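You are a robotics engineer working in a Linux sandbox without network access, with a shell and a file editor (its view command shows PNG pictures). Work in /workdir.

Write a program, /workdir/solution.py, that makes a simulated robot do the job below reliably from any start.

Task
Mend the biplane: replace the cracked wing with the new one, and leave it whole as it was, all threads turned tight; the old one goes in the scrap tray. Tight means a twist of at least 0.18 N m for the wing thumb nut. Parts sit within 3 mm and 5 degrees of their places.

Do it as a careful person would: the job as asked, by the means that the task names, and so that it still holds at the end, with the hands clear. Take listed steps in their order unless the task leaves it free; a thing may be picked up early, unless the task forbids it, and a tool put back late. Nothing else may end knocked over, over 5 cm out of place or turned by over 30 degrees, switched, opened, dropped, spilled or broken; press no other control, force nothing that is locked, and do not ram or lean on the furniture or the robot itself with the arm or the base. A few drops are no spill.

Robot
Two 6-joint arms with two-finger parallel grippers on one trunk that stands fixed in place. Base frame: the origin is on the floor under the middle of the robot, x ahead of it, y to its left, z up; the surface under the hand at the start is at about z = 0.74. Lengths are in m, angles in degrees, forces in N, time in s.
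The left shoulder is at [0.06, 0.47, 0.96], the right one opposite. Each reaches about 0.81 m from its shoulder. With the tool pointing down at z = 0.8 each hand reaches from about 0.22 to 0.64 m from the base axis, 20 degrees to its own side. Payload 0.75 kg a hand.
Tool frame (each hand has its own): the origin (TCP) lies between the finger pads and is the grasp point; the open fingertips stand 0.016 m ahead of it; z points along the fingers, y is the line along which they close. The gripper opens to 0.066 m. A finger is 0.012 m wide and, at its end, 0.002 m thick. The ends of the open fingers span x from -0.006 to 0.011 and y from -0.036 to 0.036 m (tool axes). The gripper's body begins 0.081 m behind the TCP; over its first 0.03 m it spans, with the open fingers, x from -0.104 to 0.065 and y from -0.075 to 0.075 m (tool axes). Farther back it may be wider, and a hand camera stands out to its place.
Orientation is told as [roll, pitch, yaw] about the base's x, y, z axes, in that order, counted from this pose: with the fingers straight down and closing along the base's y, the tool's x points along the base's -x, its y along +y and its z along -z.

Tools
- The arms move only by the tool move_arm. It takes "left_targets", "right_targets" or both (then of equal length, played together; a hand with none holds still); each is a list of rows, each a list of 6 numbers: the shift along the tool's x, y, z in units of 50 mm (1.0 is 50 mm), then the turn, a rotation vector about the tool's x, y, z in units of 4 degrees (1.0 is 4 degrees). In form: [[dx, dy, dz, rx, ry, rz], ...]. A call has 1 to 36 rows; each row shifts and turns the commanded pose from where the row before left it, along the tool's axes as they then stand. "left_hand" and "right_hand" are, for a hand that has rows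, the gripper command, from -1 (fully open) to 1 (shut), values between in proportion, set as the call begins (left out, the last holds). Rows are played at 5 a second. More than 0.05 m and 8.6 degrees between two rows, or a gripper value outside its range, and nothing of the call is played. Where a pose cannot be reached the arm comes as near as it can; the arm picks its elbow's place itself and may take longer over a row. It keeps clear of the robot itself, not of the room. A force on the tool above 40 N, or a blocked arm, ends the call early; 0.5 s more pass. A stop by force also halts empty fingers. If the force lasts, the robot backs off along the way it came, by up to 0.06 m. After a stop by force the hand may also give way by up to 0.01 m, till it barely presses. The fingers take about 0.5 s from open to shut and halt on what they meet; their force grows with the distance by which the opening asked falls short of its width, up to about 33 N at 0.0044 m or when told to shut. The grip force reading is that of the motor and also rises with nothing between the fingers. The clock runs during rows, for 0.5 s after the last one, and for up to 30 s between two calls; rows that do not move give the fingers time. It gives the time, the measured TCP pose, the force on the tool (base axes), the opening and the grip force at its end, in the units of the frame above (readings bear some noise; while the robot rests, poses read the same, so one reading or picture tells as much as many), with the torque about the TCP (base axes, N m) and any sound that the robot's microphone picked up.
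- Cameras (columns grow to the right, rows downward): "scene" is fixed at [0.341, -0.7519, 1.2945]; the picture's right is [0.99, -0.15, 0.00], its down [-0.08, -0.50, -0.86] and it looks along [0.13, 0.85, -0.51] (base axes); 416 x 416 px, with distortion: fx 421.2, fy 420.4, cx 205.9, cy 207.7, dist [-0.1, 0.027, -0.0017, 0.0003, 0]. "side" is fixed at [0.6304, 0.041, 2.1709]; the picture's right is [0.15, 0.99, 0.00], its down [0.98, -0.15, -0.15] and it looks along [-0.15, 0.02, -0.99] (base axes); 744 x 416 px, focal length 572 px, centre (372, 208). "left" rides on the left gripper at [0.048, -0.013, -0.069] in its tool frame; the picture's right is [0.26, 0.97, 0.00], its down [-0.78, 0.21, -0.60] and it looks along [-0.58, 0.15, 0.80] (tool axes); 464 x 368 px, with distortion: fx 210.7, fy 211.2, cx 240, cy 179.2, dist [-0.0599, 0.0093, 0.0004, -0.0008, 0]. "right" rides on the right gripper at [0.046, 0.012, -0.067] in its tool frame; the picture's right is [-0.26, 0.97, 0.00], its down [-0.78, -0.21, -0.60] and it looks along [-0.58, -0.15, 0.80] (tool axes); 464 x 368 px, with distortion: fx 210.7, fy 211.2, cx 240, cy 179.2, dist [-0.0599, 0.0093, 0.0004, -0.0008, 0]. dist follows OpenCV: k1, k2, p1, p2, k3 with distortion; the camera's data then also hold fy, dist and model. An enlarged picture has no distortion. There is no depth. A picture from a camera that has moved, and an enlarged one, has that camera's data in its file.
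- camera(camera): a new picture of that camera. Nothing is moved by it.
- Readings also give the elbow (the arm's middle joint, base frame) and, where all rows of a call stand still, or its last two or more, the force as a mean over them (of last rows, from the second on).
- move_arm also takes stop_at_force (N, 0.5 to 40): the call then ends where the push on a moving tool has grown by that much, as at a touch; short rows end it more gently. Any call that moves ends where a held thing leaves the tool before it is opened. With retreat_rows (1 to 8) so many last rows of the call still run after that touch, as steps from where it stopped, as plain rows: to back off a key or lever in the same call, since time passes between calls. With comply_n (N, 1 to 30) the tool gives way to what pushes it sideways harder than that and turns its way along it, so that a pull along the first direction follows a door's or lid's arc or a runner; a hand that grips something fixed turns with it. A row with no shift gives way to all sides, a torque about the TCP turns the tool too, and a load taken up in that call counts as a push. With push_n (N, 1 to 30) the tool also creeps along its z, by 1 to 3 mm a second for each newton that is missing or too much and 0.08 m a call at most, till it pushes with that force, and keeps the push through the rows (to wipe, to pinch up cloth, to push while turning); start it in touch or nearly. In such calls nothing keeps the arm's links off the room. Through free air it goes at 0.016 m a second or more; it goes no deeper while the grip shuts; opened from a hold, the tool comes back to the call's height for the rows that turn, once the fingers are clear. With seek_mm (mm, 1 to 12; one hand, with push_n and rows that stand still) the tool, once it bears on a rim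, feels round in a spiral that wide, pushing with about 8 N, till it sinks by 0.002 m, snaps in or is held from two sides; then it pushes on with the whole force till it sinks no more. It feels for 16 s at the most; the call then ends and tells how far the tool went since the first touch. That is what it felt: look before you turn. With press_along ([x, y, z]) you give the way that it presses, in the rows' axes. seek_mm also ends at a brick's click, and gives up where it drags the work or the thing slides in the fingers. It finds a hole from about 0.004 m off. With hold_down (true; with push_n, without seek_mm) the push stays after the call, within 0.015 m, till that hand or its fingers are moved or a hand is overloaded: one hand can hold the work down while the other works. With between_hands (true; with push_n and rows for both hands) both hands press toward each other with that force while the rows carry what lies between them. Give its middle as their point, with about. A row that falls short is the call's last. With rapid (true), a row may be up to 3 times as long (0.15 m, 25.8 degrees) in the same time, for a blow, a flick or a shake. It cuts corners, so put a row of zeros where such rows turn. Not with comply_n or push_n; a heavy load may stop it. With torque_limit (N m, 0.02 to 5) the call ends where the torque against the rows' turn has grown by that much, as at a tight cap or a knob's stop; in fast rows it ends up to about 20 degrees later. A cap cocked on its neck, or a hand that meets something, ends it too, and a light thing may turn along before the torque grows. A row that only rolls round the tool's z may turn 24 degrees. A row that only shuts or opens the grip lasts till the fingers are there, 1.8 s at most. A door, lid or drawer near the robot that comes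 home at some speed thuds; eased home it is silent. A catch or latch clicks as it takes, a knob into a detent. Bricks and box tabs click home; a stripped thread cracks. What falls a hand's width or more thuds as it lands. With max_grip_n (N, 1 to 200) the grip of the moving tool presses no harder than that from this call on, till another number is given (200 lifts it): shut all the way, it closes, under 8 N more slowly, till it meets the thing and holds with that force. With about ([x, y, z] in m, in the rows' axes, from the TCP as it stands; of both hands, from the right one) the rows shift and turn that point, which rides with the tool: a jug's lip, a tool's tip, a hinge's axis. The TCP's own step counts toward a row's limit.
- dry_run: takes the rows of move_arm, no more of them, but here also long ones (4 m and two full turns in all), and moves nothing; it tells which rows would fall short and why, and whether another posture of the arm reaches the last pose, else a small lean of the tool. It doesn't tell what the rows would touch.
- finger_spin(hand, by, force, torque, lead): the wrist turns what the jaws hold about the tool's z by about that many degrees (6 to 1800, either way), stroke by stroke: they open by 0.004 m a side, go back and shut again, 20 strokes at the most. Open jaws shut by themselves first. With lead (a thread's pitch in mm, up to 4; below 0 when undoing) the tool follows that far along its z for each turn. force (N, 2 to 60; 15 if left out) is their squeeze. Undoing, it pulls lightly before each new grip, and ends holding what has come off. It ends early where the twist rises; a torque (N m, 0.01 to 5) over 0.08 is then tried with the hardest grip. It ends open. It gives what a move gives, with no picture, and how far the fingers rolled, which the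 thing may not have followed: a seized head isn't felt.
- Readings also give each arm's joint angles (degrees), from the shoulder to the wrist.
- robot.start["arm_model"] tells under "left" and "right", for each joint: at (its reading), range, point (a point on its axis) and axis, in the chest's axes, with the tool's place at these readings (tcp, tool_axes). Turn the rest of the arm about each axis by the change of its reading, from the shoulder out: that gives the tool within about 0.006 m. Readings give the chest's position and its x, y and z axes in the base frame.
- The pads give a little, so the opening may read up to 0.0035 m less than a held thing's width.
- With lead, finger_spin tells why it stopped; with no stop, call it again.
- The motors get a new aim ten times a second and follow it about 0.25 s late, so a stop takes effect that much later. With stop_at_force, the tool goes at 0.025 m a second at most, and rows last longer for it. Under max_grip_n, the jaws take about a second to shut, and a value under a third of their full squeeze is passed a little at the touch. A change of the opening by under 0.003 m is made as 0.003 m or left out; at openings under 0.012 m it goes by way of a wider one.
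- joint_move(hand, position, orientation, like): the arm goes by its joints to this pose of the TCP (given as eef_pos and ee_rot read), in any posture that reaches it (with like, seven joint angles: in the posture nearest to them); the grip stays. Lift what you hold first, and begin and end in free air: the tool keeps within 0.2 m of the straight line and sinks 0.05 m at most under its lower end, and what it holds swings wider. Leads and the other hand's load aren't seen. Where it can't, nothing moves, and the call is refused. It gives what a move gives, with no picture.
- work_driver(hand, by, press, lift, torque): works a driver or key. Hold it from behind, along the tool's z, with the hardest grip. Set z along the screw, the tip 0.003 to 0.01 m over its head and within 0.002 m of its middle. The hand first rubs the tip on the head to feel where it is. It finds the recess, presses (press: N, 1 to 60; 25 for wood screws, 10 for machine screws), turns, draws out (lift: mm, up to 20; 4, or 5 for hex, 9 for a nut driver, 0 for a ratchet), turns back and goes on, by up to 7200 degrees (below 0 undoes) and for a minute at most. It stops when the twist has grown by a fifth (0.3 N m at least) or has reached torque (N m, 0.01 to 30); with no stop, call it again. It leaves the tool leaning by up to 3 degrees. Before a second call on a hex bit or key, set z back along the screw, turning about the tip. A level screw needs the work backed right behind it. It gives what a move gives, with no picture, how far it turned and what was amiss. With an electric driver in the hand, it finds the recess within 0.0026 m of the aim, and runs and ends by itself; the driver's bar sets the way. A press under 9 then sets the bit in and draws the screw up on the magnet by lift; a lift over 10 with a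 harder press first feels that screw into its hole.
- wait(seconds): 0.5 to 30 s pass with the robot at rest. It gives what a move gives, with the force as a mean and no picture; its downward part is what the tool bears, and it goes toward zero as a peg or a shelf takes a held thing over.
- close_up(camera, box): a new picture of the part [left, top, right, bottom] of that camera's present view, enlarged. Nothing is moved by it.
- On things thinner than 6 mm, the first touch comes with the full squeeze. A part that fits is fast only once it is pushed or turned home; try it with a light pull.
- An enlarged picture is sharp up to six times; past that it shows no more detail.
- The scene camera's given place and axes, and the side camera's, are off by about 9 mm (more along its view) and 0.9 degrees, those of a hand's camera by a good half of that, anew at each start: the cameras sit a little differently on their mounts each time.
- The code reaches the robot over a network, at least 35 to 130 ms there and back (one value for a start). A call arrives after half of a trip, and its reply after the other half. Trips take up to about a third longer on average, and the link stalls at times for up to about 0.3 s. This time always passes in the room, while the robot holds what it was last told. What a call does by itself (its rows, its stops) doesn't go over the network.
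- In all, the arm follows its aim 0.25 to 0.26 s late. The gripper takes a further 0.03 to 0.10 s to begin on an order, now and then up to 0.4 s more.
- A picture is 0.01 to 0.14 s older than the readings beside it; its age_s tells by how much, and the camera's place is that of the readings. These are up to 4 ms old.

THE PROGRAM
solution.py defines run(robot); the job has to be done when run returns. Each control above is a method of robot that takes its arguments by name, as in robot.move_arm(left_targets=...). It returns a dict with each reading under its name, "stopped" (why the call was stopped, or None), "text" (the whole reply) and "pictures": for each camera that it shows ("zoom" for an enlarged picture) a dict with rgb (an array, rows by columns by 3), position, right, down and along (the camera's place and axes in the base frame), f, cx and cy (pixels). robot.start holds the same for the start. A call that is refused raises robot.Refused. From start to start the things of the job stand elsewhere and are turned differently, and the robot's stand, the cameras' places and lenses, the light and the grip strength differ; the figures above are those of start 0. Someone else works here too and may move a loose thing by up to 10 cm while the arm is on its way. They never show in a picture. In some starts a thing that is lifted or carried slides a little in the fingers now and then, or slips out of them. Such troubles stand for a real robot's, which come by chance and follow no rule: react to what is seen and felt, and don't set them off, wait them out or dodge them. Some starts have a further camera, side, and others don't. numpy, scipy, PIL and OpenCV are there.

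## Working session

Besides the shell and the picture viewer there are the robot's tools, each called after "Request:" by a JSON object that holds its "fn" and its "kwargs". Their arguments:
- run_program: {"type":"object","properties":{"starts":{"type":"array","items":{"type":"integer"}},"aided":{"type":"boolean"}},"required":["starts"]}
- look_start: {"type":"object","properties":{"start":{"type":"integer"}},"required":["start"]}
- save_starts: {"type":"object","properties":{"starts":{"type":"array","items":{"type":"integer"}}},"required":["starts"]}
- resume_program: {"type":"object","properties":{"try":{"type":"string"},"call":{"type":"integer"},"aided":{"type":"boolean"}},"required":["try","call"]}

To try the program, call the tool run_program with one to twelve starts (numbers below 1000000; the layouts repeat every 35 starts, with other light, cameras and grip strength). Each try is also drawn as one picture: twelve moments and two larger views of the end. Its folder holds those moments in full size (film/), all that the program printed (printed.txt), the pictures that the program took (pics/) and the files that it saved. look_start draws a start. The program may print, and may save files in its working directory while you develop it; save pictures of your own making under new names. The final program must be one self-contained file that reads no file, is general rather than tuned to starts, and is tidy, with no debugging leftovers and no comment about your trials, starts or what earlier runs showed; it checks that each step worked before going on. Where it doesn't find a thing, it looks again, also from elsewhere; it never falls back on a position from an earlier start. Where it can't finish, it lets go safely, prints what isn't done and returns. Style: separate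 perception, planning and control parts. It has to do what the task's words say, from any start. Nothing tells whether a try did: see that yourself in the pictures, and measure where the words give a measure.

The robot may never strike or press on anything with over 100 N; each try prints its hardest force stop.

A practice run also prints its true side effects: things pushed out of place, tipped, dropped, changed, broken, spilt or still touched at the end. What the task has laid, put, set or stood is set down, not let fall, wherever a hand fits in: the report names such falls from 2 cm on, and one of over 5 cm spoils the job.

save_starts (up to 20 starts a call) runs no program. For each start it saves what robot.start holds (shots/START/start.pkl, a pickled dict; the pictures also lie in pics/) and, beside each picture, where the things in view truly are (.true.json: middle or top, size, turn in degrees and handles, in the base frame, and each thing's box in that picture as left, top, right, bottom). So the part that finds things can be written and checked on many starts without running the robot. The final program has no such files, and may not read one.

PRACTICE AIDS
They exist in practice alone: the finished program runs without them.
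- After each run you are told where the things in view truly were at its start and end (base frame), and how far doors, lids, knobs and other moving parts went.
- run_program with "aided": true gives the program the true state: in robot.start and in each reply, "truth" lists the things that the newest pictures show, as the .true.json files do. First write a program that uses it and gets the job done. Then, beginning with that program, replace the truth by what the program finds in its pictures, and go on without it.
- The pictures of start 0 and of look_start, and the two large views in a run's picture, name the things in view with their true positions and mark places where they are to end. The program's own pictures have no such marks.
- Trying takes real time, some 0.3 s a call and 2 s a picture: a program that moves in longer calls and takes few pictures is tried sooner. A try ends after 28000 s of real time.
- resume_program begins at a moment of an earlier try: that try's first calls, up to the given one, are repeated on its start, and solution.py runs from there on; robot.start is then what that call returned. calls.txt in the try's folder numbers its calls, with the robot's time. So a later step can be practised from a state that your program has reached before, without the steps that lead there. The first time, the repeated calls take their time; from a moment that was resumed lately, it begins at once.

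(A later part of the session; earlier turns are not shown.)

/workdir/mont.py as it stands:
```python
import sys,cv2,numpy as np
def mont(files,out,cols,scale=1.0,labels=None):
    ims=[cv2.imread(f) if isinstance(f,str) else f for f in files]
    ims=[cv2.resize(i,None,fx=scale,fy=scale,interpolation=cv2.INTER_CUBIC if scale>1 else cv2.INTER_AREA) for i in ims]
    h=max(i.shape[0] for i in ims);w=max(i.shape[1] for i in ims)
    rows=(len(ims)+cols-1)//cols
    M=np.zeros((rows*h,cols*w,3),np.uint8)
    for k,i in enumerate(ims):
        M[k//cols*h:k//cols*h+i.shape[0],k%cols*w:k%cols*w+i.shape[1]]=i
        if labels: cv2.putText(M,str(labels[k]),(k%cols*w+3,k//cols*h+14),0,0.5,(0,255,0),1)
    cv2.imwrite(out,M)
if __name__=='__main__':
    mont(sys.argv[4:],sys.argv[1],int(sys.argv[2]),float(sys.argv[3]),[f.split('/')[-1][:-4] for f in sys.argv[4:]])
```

```bash
cd /workdir; ls runs/004_start0; head -66 runs/004_start0/printed.txt | sed 's/ w 0.066.*q / q /' | cut -c1-200
```

```text
calls.txt
film
film.png
log.pkl
pics
printed.txt
solution.py
0  t 0.0 [0.3793, 0.3096, 1.026] [0.4, 0.8, -0.1] F [0.5, 0.3, 0.1] T [0.03, -0.03, -0.01] q [26.6, 0.6, 0.0, 95.9, 0.1, 84.5, 26.5] 
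1 rel [0 0 0] t 0.8 [0.3792, 0.3094, 1.026] [0.3, 0.9, -0.1] F [1.3, -1.3, 1.2] T [0.12, 0.04, -0.01] q [26.6, 0.6, 0.0, 95.9, 0.2, 84.5, 26.5] 
2 rel [0 0 0] t 1.5 [0.3792, 0.3094, 1.026] [0.3, 0.9, -0.1] F [0.7, -1.0, 1.1] T [0.09, 0.03, 0.02] q [26.6, 0.6, 0.0, 95.9, 0.2, 84.5, 26.5] 
3 rel [0 0 0] t 2.3 [0.3792, 0.3094, 1.026] [0.3, 0.9, -0.1] F [0.6, -0.4, 0.7] T [0.09, 0.04, 0.01] q [26.6, 0.6, 0.0, 95.9, 0.2, 84.5, 26.5] 
4 goto [0.43 0.3  0.93] t 3.6 [0.4281, 0.2994, 0.9338] [0.1, 0.3, -0.2] F [-4.7, 1.7, 0.4] T [0.02, 0.2, 0.05] q [24.9, 13.1, 0.0, 97.5, 0.0, 69.8, 24.6] 
5 rel [0 0 0] t 4.4 [0.4285, 0.2992, 0.9323] [0.1, 0.3, -0.2] F [-4.6, 2.4, 0.9] T [0.05, 0.25, 0.01] q [24.9, 13.3, 0.0, 97.4, 0.0, 69.7, 24.6] 
6 rel [0 0 0] t 5.1 [0.4286, 0.2992, 0.9323] [0.1, 0.3, -0.2] F [-4.3, 1.8, 0.3] T [0.03, 0.22, 0.03] q [24.9, 13.3, 0.0, 97.4, 0.0, 69.6, 24.6] 
7 rel [30.  0.  0.] t 5.9 [0.4571, 0.3006, 0.9312] [0.1, 0.2, -0.1] F [-8.6, 3.8, -2.2] T [-0.14, -0.16, 0.01] q [23.1, 17.9, 0.0, 90.8, 0.0, 71.6, 23.0] 
8 rel [-30.   0.   0.] t 6.7 [0.4333, 0.3012, 0.926] [0.4, 0.8, -0.3] F [9.9, -3.9, -0.3] T [0.1, 0.13, -0.03] q [24.3, 14.6, 0.0, 96.7, 0.0, 69.6, 24.0] 
9 rel [ 0. 30.  0.] t 7.4 [0.4324, 0.3305, 0.9259] [0.2, 0.8, 0.1] F [10.1, -3.5, 0.9] T [0.12, 0.17, 0.0] q [20.5, 12.5, 0.0, 99.9, 0.1, 68.5, 20.6] 
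10 rel [  0. -30.   0.] t 8.2 [0.4293, 0.3025, 0.9299] [0.0, 0.1, -0.4] F [-8.5, 3.8, -1.5] T [-0.01, -0.22, -0.03] q [24.4, 13.2, 0.0, 98.1, 0.1, 68.8, 23.9] 
11 rel [ 0.  0. 30.] t 8.9 [0.4309, 0.3017, 0.9481] [0.5, 1.3, -0.1] F [0.3, -0.3, -4.8] T [-0.04, -0.18, 0.0] q [24.4, 13.1, 0.0, 94.5, 0.1, 73.8, 24.2] 
12 rel [  0.   0. -30.] t 9.7 [0.433, 0.2994, 0.9341] [-0.2, -0.3, -0.1] F [2.5, -0.7, 3.3] T [0.07, 0.12, -0.01] q [24.5, 13.4, 0.0, 96.9, 0.1, 69.4, 24.3] 
13 rel [1. 0. 0.] t 10.4 [0.4332, 0.2994, 0.9334] [-0.2, -0.3, -0.1] F [0.1, -0.1, 3.2] T [0.11, 0.13, 0.0] q [24.5, 13.5, 0.0, 96.9, 0.1, 69.2, 24.3] 
14 rel [1. 0. 0.] t 11.2 [0.433, 0.2994, 0.9314] [-0.1, -0.1, -0.1] F [-5.1, 2.7, -0.3] T [-0.04, -0.09, -0.01] q [24.5, 13.8, 0.0, 96.9, 0.1, 69.2, 24.3] 
15 rel [1. 0. 0.] t 11.9 [0.433, 0.2994, 0.9314] [-0.1, -0.1, -0.1] F [-5.1, 2.1, -0.7] T [-0.02, -0.08, -0.06] q [24.5, 13.8, 0.0, 96.9, 0.1, 69.2, 24.3] 
16 rel [1. 0. 0.] t 12.7 [0.433, 0.2994, 0.9309] [-0.1, 0.0, -0.1] F [-7.5, 2.9, -0.2] T [-0.05, -0.2, 0.02] q [24.5, 13.8, 0.0, 96.9, 0.1, 69.2, 24.3] 
17 rel [1. 0. 0.] t 13.4 [0.4333, 0.2994, 0.9306] [0.0, 0.1, -0.1] F [-8.6, 2.9, -0.7] T [-0.1, -0.19, 0.04] q [24.5, 14.0, 0.0, 96.8, 0.1, 69.4, 24.3] 
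18 rel [1. 0. 0.] t 14.2 [0.4341, 0.2988, 0.9312] [0.0, 0.1, -0.1] F [-8.4, 3.5, -0.6] T [-0.07, -0.22, 0.02] q [24.5, 14.1, 0.0, 96.4, 0.1, 69.6, 24.3] 
19 rel [1. 0. 0.] t 14.9 [0.4351, 0.2998, 0.9309] [0.0, 0.2, -0.1] F [-8.5, 3.8, -0.9] T [-0.01, -0.04, 0.02] q [24.4, 14.3, 0.0, 96.4, 0.1, 69.6, 24.2] 
20 rel [1. 0. 0.] t 15.7 [0.4359, 0.2993, 0.9305] [0.0, 0.2, -0.1] F [-8.7, 4.0, -2.0] T [-0.02, -0.14, 0.01] q [24.4, 14.4, 0.0, 96.1, 0.1, 69.6, 24.2] 
21 rel [-1.  0.  0.] t 16.4 [0.4361, 0.2992, 0.9306] [0.0, 0.1, -0.1] F [-5.4, 1.1, -0.5] T [-0.03, -0.05, 0.0] q [24.4, 14.5, 0.0, 96.1, 0.1, 69.6, 24.2] 
22 rel [-1.  0.  0.] t 17.2 [0.4361, 0.2992, 0.9306] [0.0, 0.1, -0.1] F [-2.1, 1.5, 0.5] T [0.03, 0.01, 0.0] q [24.4, 14.5, 0.0, 96.1, 0.1, 69.6, 24.2] 
23 rel [-1.  0.  0.] t 17.9 [0.4361, 0.2991, 0.9306] [0.0, 0.1, -0.1] F [1.6, 0.5, 1.8] T [0.07, 0.07, -0.03] q [24.4, 14.5, 0.0, 96.1, 0.1, 69.6, 24.2] 
24 rel [-1.  0.  0.] t 18.7 [0.4361, 0.2991, 0.9306] [0.0, 0.2, -0.1] F [6.0, -2.1, 0.8] T [0.11, 0.21, -0.04] q [24.4, 14.5, 0.0, 96.1, 0.1, 69.6, 24.2] 
25 rel [-1.  0.  0.] t 19.4 [0.436, 0.2991, 0.9305] [0.0, 0.2, -0.1] F [5.1, -2.3, 1.4] T [0.08, 0.14, -0.06] q [24.4, 14.5, 0.0, 96.1, 0.1, 69.6, 24.2] 
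26 rel [-1.  0.  0.] t 20.2 [0.4351, 0.2996, 0.9293] [0.1, 0.3, -0.1] F [6.6, -2.2, 1.9] T [0.1, 0.23, 0.0] q [24.4, 14.5, 0.0, 96.4, 0.1, 69.5, 24.2] 
27 rel [-1.  0.  0.] t 20.9 [0.4333, 0.2999, 0.928] [0.2, 0.5, -0.1] F [8.1, -3.9, 1.9] T [0.1, 0.2, -0.03] q [24.5, 14.5, 0.0, 96.6, 0.1, 69.5, 24.3] 
28 rel [-1.  0.  0.] t 21.7 [0.4321, 0.3003, 0.9264] [0.3, 0.8, -0.1] F [9.7, -3.8, -0.2] T [0.09, 0.23, -0.01] q [24.5, 14.4, 0.0, 97.0, 0.1, 69.4, 24.3] 
29 rel [0. 1. 0.] t 22.4 [0.4322, 0.3003, 0.9263] [0.2, 0.7, -0.1] F [8.7, -4.4, 0.0] T [0.06, 0.22, 0.01] q [24.5, 14.4, 0.0, 97.0, 0.1, 69.3, 24.3] 
30 rel [0. 1. 0.] t 23.2 [0.4312, 0.3006, 0.9252] [0.3, 0.8, -0.1] F [10.0, -4.8, 0.4] T [0.07, 0.22, -0.03] q [24.5, 14.4, 0.0, 97.2, 0.1, 69.2, 24.3] 
31 rel [0. 1. 0.] t 24.0 [0.431, 0.3007, 0.9251] [0.3, 0.8, -0.1] F [10.4, -4.8, 0.6] T [0.11, 0.16, 0.02] q [24.5, 14.4, 0.0, 97.3, 0.1, 69.2, 24.3] 
32 rel [0. 1. 0.] t 24.7 [0.4313, 0.3018, 0.9248] [0.3, 0.8, -0.1] F [10.5, -5.0, -1.3] T [0.11, 0.18, 0.03] q [24.4, 14.4, 0.0, 97.4, 0.1, 69.2, 24.1] 
33 rel [0. 1. 0.] t 25.5 [0.4312, 0.3019, 0.9248] [0.3, 0.8, -0.1] F [9.5, -5.1, -0.4] T [0.09, 0.19, 0.0] q [24.3, 14.4, 0.0, 97.4, 0.1, 69.2, 24.1] 
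34 rel [0. 1. 0.] t 26.2 [0.4314, 0.3038, 0.9254] [0.3, 0.8, -0.1] F [9.8, -5.1, 0.0] T [0.11, 0.16, 0.02] q [24.1, 14.2, 0.0, 97.5, 0.1, 69.2, 23.9] 
35 rel [0. 1. 0.] t 27.0 [0.4307, 0.3048, 0.9253] [0.3, 0.8, -0.1] F [9.9, -4.2, -0.3] T [0.1, 0.19, 0.01] q [24.0, 14.0, 0.0, 97.9, 0.1, 69.0, 23.7] 
36 rel [0. 1. 0.] t 27.7 [0.4308, 0.3059, 0.9249] [0.3, 0.8, -0.1] F [9.3, -4.9, -1.0] T [0.12, 0.21, 0.03] q [23.8, 14.0, 0.0, 98.0, 0.1, 69.0, 23.6] 
37 rel [ 0. -1.  0.] t 28.5 [0.4307, 0.306, 0.925] [0.3, 0.8, -0.1] F [9.5, -4.3, -0.2] T [0.09, 0.2, 0.01] q [23.8, 14.0, 0.0, 98.0, 0.1, 69.0, 23.6] 
38 rel [ 0. -1.  0.] t 29.2 [0.4306, 0.306, 0.925] [0.3, 0.8, -0.1] F [8.2, -3.1, -0.6] T [0.02, 0.06, -0.01] q [23.8, 13.9, 0.0, 98.0, 0.1, 69.0, 23.6] 
39 rel [ 0. -1.  0.] t 30.0 [0.4306, 0.306, 0.9251] [0.3, 0.8, -0.1] F [2.7, -1.7, -2.5] T [-0.01, -0.07, -0.04] q [23.8, 13.9, 0.0, 98.0, 0.1, 68.9, 23.6] 
40 rel [ 0. -1.  0.] t 30.8 [0.4302, 0.3055, 0.9252] [0.3, 0.8, -0.1] F [1.7, -0.4, -2.6] T [-0.02, -0.11, -0.01] q [23.9, 13.9, 0.0, 98.0, 0.1, 69.0, 23.7] 
41 rel [ 0. -1.  0.] t 31.5 [0.4299, 0.3043, 0.9253] [0.2, 0.8, -0.1] F [1.1, -0.7, -3.4] T [-0.08, -0.15, -0.01] q [24.1, 13.9, 0.0, 98.0, 0.1, 69.0, 23.9] 
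42 rel [ 0. -1.  0.] t 32.2 [0.4294, 0.3037, 0.9254] [0.3, 0.8, -0.1] F [-1.9, 2.1, -3.8] T [-0.1, -0.22, 0.02] q [24.2, 13.9, 0.0, 98.0, 0.1, 69.0, 24.0] 
43 rel [ 0. -1.  0.] t 33.0 [0.429, 0.3021, 0.9257] [0.3, 0.8, -0.1] F [-2.8, 1.7, -3.9] T [-0.02, -0.22, 0.03] q [24.4, 13.9, 0.0, 97.9, 0.1, 69.1, 24.2] 
44 rel [ 0. -1.  0.] t 33.8 [0.4294, 0.3017, 0.9264] [0.2, 0.7, -0.1] F [-3.4, 2.8, -3.1] T [-0.07, -0.12, -0.04] q [24.4, 13.9, 0.0, 97.8, 0.1, 69.1, 24.3] 
45 rel [0. 0. 1.] t 34.5 [0.4294, 0.3012, 0.9267] [0.2, 0.7, -0.1] F [-3.8, 2.0, -4.1] T [-0.06, -0.25, 0.0] q [24.5, 13.9, 0.0, 97.7, 0.1, 69.1, 24.3] 
46 rel [0. 0. 1.] t 35.3 [0.4299, 0.301, 0.9285] [0.2, 0.6, -0.1] F [-4.4, 2.2, -3.5] T [-0.08, -0.23, 0.01] q [24.5, 13.9, 0.0, 97.4, 0.1, 69.4, 24.3] 
47 rel [0. 0. 1.] t 36.0 [0.4297, 0.301, 0.9284] [0.3, 0.8, -0.1] F [-3.3, 1.6, -3.7] T [-0.1, -0.21, 0.02] q [24.5, 13.9, 0.0, 97.4, 0.1, 69.7, 24.3] 
48 rel [0. 0. 1.] t 36.8 [0.4298, 0.3009, 0.9286] [0.3, 0.8, -0.1] F [-3.8, 1.0, -3.4] T [-0.08, -0.2, -0.01] q [24.5, 13.8, 0.0, 97.4, 0.1, 69.7, 24.3] 
49 rel [0. 0. 1.] t 37.5 [0.4293, 0.3011, 0.9289] [0.3, 0.9, -0.1] F [-1.5, 0.3, -4.5] T [-0.09, -0.22, -0.01] q [24.5, 13.8, 0.0, 97.3, 0.1, 69.9, 24.3] 
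50 rel [0. 0. 1.] t 38.3 [0.4295, 0.301, 0.9307] [0.3, 0.9, -0.1] F [-3.4, 1.0, -4.7] T [-0.09, -0.23, -0.02] q [24.5, 13.8, 0.0, 97.1, 0.1, 70.1, 24.4] 
51 rel [0. 0. 1.] t 39.0 [0.4296, 0.3009, 0.9309] [0.3, 0.9, -0.1] F [0.0, 0.4, -4.0] T [-0.07, -0.18, 0.03] q [24.5, 13.8, 0.0, 97.0, 0.1, 70.1, 24.4] 
52 rel [0. 0. 1.] t 39.9 [0.4291, 0.3011, 0.9312] [0.4, 1.0, -0.1] F [-0.4, 1.2, -5.4] T [-0.09, -0.2, 0.0] q [24.5, 13.8, 0.0, 97.0, 0.1, 70.4, 24.4] 
53 rel [ 0.  0. -1.] t 40.7 [0.4292, 0.3011, 0.9312] [0.4, 1.0, -0.1] F [1.7, -0.7, -2.9] T [-0.05, -0.04, 0.01] q [24.6, 13.8, 0.0, 97.0, 0.1, 70.4, 24.4] 
54 rel [ 0.  0. -1.] t 41.4 [0.4293, 0.301, 0.9314] [0.3, 1.0, -0.1] F [2.4, -0.2, -2.5] T [0.03, 0.12, -0.04] q [24.6, 13.8, 0.0, 96.9, 0.1, 70.4, 24.4] 
55 rel [ 0.  0. -1.] t 42.2 [0.4299, 0.3005, 0.9315] [0.3, 0.8, -0.1] F [-0.3, -0.4, -0.5] T [0.06, 0.2, -0.04] q [24.6, 13.8, 0.0, 96.9, 0.1, 70.2, 24.4] 
56 rel [ 0.  0. -1.] t 42.9 [0.4305, 0.3003, 0.9315] [0.2, 0.6, -0.1] F [3.6, -1.8, -0.2] T [0.09, 0.18, 0.0] q [24.6, 13.8, 0.0, 96.9, 0.1, 70.0, 24.4] 
57 rel [ 0.  0. -1.] t 43.7 [0.431, 0.3, 0.9315] [0.1, 0.5, -0.1] F [4.0, -1.3, 1.2] T [0.1, 0.23, 0.01] q [24.6, 13.8, 0.0, 96.9, 0.1, 69.9, 24.4] 
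58 rel [ 0.  0. -1.] t 44.4 [0.4314, 0.2997, 0.9315] [0.0, 0.3, -0.1] F [6.0, -3.6, 2.5] T [0.1, 0.21, 0.01] q [24.6, 13.8, 0.0, 96.9, 0.1, 69.7, 24.4] 
59 rel [ 0.  0. -1.] t 45.2 [0.4316, 0.2997, 0.9314] [0.0, 0.3, -0.1] F [5.3, -1.6, 0.9] T [0.11, 0.2, 0.01] q [24.6, 13.7, 0.0, 97.0, 0.1, 69.6, 24.4] 
60 rel [ 0.  0. -1.] t 45.9 [0.4318, 0.2996, 0.9302] [0.0, 0.2, -0.1] F [4.7, -2.5, 1.7] T [0.07, 0.22, 0.01] q [24.6, 13.8, 0.0, 97.2, 0.1, 69.3, 24.4] 
61 wait t 49.5 [0.4314, 0.2997, 0.9297] [0.0, 0.2, -0.1] F [3.5, -1.7, 0.6] T [0.09, 0.18, 0.0] q [24.6, 13.7, 0.0, 97.3, 0.1, 69.2, 24.4] 
62 goto [0.472 0.361 0.9  ] t 50.6 [0.4657, 0.3597, 0.8995] [0.0, 0.2, 17.8] F [-8.8, 2.5, 0.3] T [-0.02, 0.22, 0.01] q [15.1, 18.0, 0.0, 97.1, 0.2, 65.0, 32.8] 
63 goto [0.472 0.361 0.9  ] t 51.4 [0.4742, 0.3598, 0.9008] [-0.3, -0.3, 18.1] F [-9.4, 2.8, -0.6] T [-0.12, -0.19, 0.06] q [14.8, 19.0, 0.0, 95.4, 0.1, 65.3, 32.8] 
64 goto [0.472 0.361 0.9  ] t 52.1 [0.4735, 0.3619, 0.9007] [-0.1, 0.0, 18.1] F [-6.5, 1.3, -0.4] T [-0.04, -0.16, 0.0] q [14.6, 19.0, 0.0, 95.3, 0.1, 65.7, 32.6] 
67 goto [0.472 0.361 0.86 ] t 53.2 [0.477, 0.361, 0.8639] [-0.3, -0.3, 18.1] F [1.9, -0.6, 3.8] T [0.04, 0.18, 0.01] q [14.6, 22.6, 0.0, 97.5, 0.1, 59.5, 32.6] 
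```

```bash
cd /workdir; ls runs/004_start0/pics/*.png | wc -l; python3 mont.py tmp/a.png 4 1 $(ls runs/004_start0/pics/*.png | grep -v 000_)
```

```text
22
```

View /workdir/tmp/a.png

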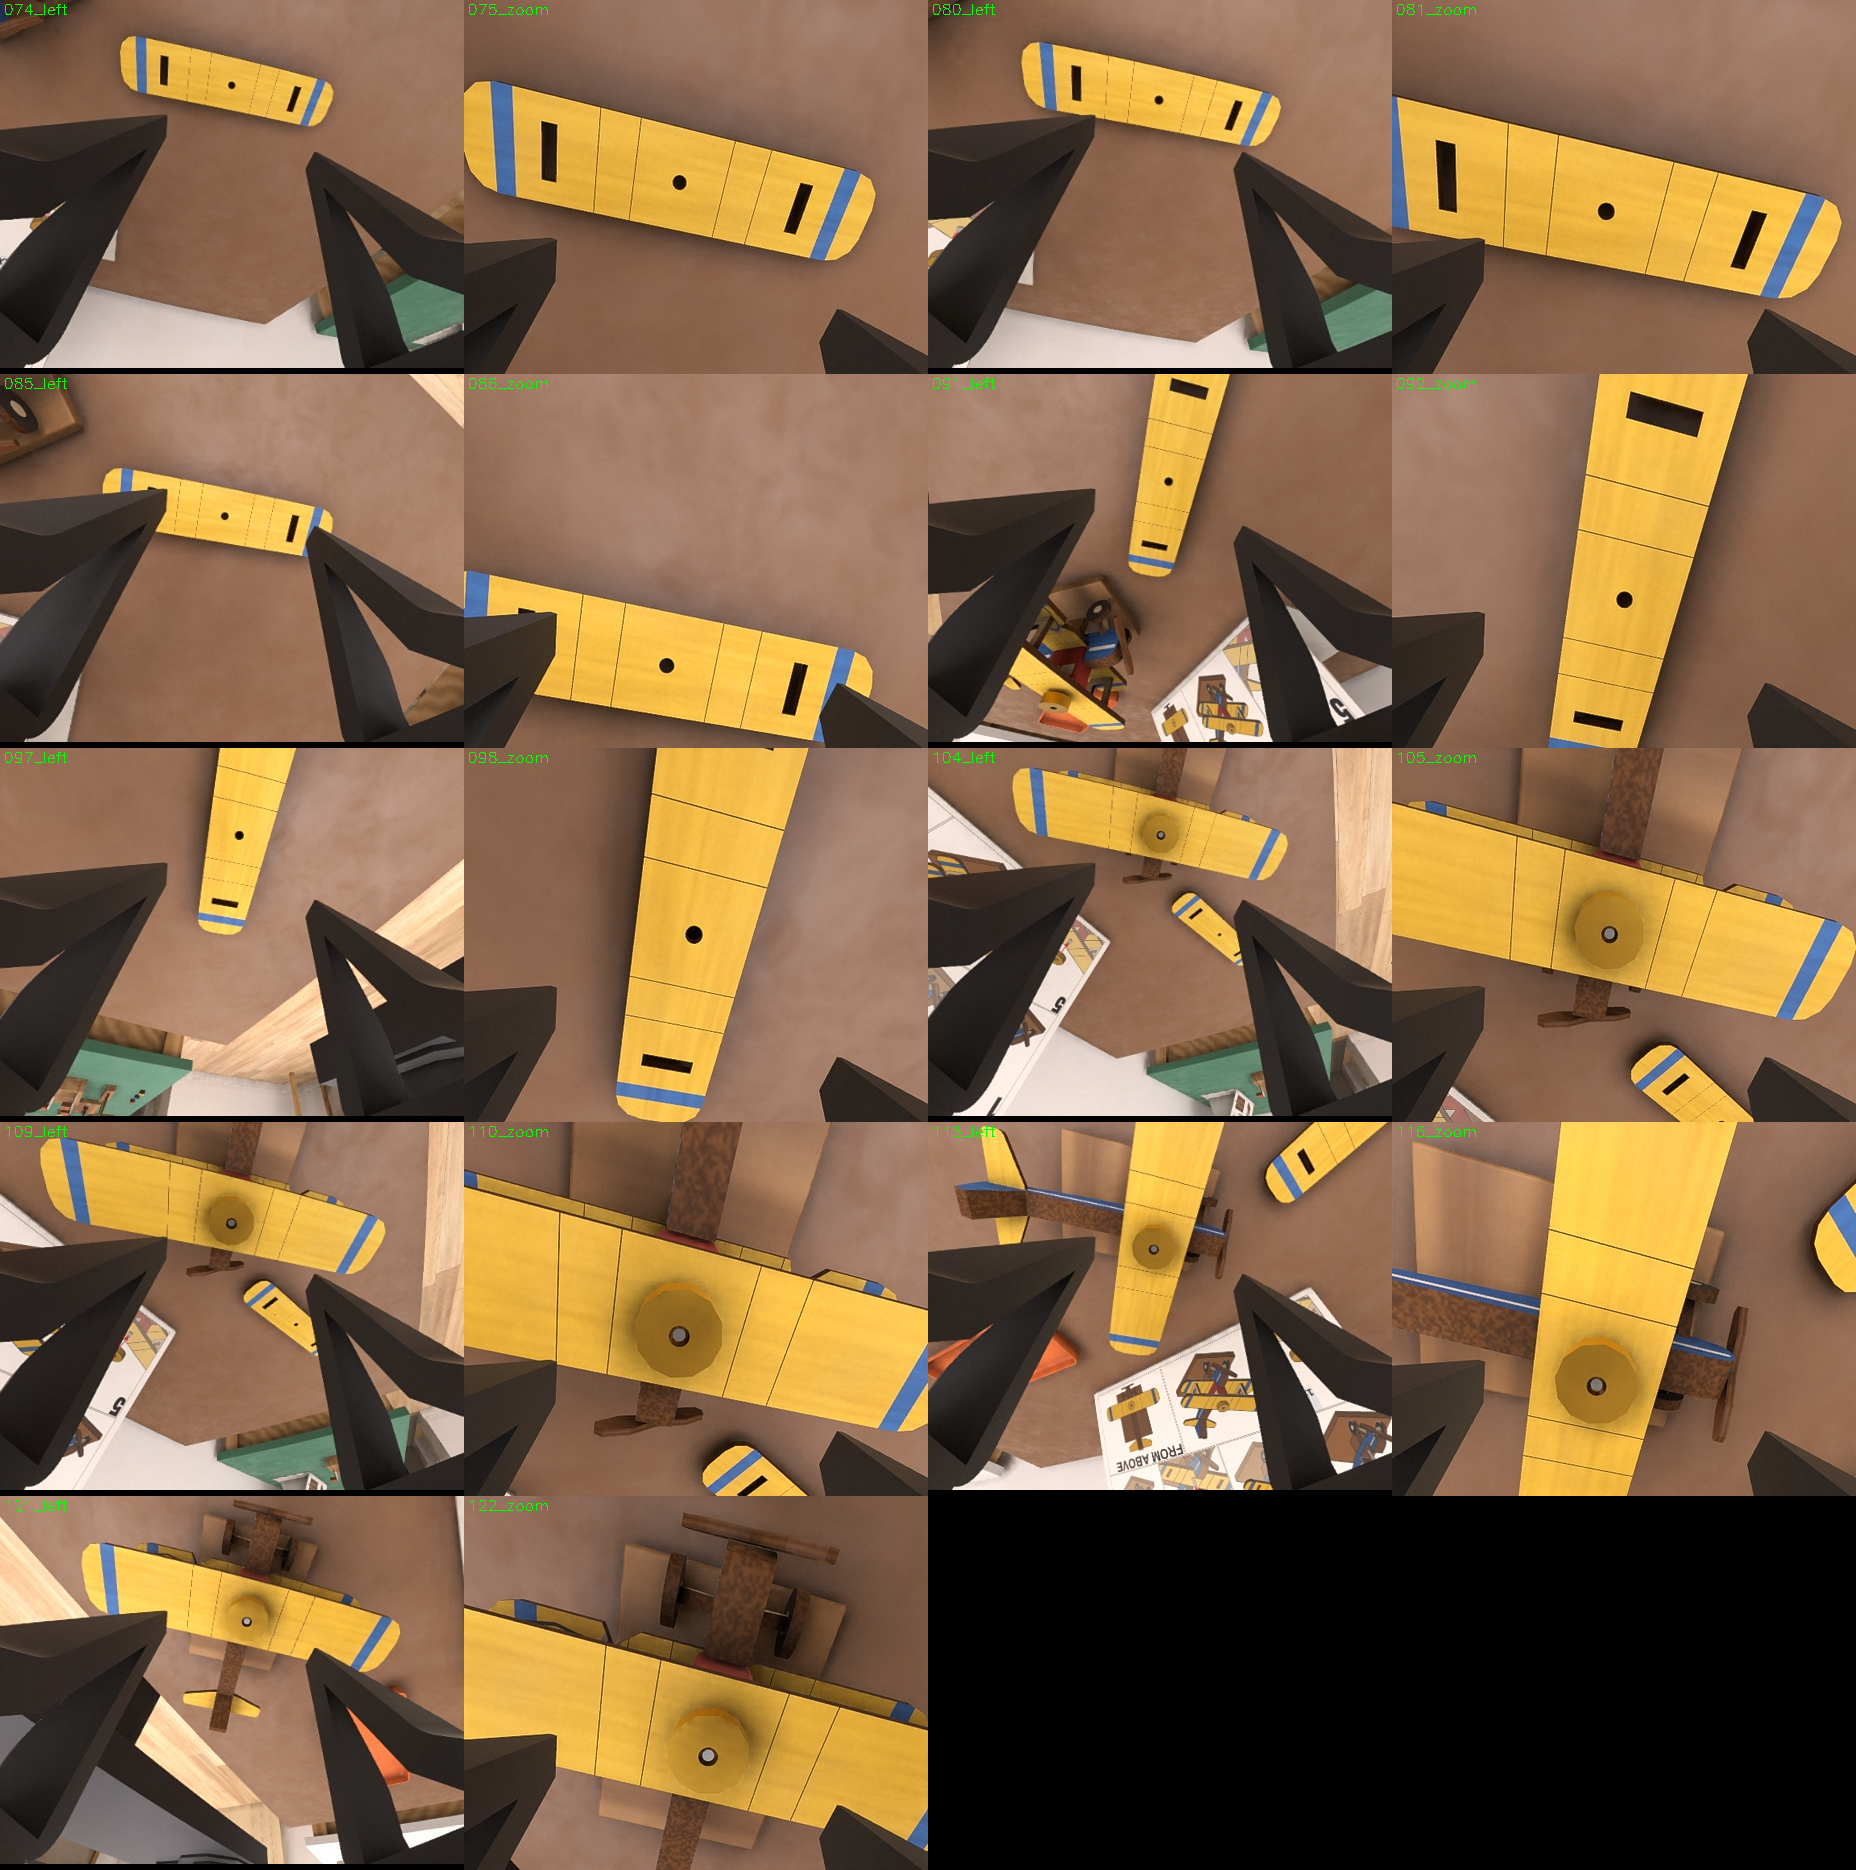

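```bash
cd /workdir; cat > dev.py <<'E'
import json,cv2,numpy as np,pickle,glob
from scipy.spatial.transform import Rotation as Rot
def load(f):
    d=json.load(open(f[:-4]+'.json'))
    d={k:(np.array(v) if isinstance(v,list) else v) for k,v in d.items()}
    d['rgb']=cv2.imread(f)[:,:,::-1].copy(); return d
def KD(p):
    K=np.array([[p['f'],0,p['cx']],[0,p.get('fy',p['f']),p['cy']],[0,0,1.]])
    return K,np.array(p.get('dist',np.zeros(5)),float)
def camR(p):
    R=np.array([p['right'],p['down'],p['along']]).T
    u,_,v=np.linalg.svd(R); return u@v
def proj(p,P,R=None,t=None):
    R=camR(p) if R is None else R; t=p['position'] if t is None else t
    K,D=KD(p); Q=(np.asarray(P,float)-t)@R
    return cv2.projectPoints(Q.reshape(-1,1,3),np.zeros(3),np.zeros(3),K,D)[0].reshape(-1,2)
def rectify(p,R,t,z,xr,yr,res=0.0002):
    xs=np.arange(xr[0],xr[1],res);ys=np.arange(yr[1],yr[0],-res)
    X,Y=np.meshgrid(xs,ys);P=np.stack([X,Y,np.full_like(X,z)],-1).reshape(-1,3)
    uv=proj(p,P,R,t).reshape(len(ys),len(xs),2).astype(np.float32)
    im=cv2.remap(p['rgb'],uv[...,0],uv[...,1],cv2.INTER_CUBIC)[:,:,::-1].copy()
    for v in np.arange(np.ceil(xr[0]*100),xr[1]*100):
        u=int(round((v/100-xr[0])/res));cv2.line(im,(u,0),(u,8),(0,255,0));cv2.putText(im,str(int(v*10)),(u,20),0,.35,(0,255,0))
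    for v in np.arange(np.ceil(yr[0]*100),yr[1]*100):
        u=int(round((yr[1]-v/100)/res));cv2.line(im,(0,u),(8,u),(0,255,0));cv2.putText(im,str(int(v*10)),(10,u),0,.35,(0,255,0))
    return im
def Rz(a): return Rot.from_euler('z',a,degrees=True).as_matrix()
E
python3 -c "
from dev import *
from mont import mont
o=[]
for f,c,z,yaw in (('runs/003_start0/pics/005_zoom.png',(0.472,0.361),0.76,-72),('runs/003_start0/pics/003_zoom.png',(0.473,0.152),0.846,140),('runs/004_start0/pics/075_zoom.png',(0.472,0.361),0.76,-72),('runs/004_start0/pics/105_zoom.png',(0.473,0.152),0.846,140)):
    p=load(f); W=Rz(yaw); 
    o.append(rectify(p,W.T@camR(p),W.T@(p['position']-[*c,z]),0,(-.14,.14),(-.055,.055),0.0003))
mont(o,'tmp/a.png',2)
"
```

```text
(no output)
```

View /workdir/tmp/a.png

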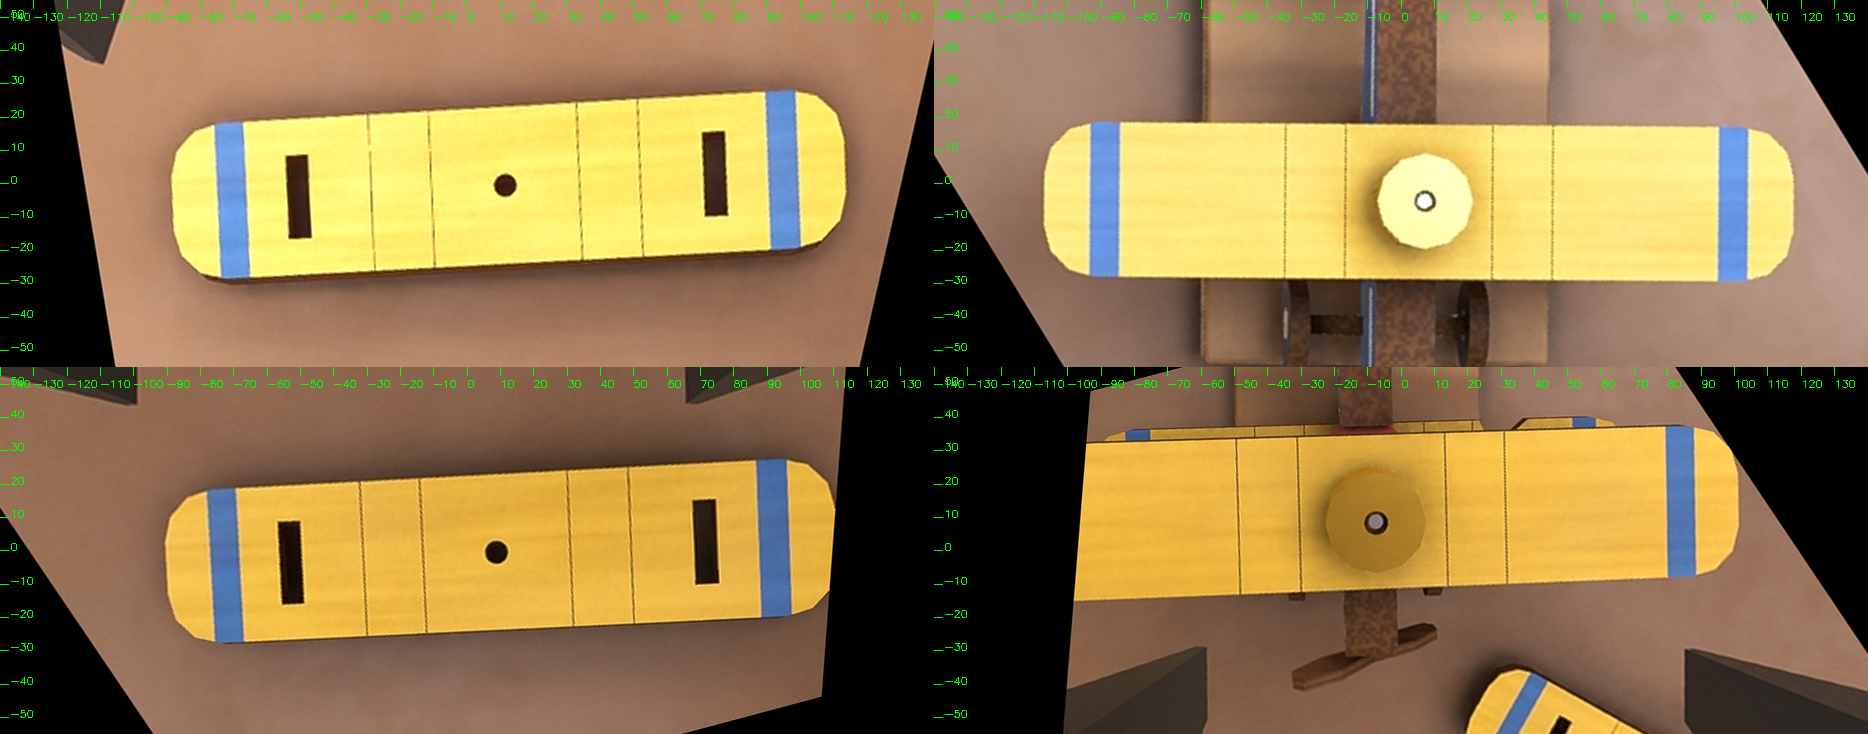

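```bash
cd /workdir; python3 -c "
from dev import *
from mont import mont
o=[]
for s in range(35):
    p=load(f'shots/{s}/pics/000_side.png')
    W=Rz(-90)
    xs=np.arange(0.8,-0.6,-0.004);ys=np.arange(1.0,0.1,-0.004)
    Y,X=np.meshgrid(xs,ys)
    uv=proj(p,np.stack([X,Y,0*X+.74],-1).reshape(-1,3)).reshape(*X.shape,2).astype(np.float32)
    im=cv2.remap(p['rgb'],uv[...,0],uv[...,1],cv2.INTER_LINEAR)[:,:,::-1].copy()
    for sy in (.47,-.47): cv2.circle(im,(int((0.8-sy)/.004),int((1-.06)/.004)),int(.58/.004),(0,255,0))
    cv2.line(im,(0,int(.75/.004)),(400,int(.75/.004)),(255,0,0))
    o.append(im)
mont(o,'tmp/a.png',5,1,list(range(35)))
"
```

```text
(no output)
```

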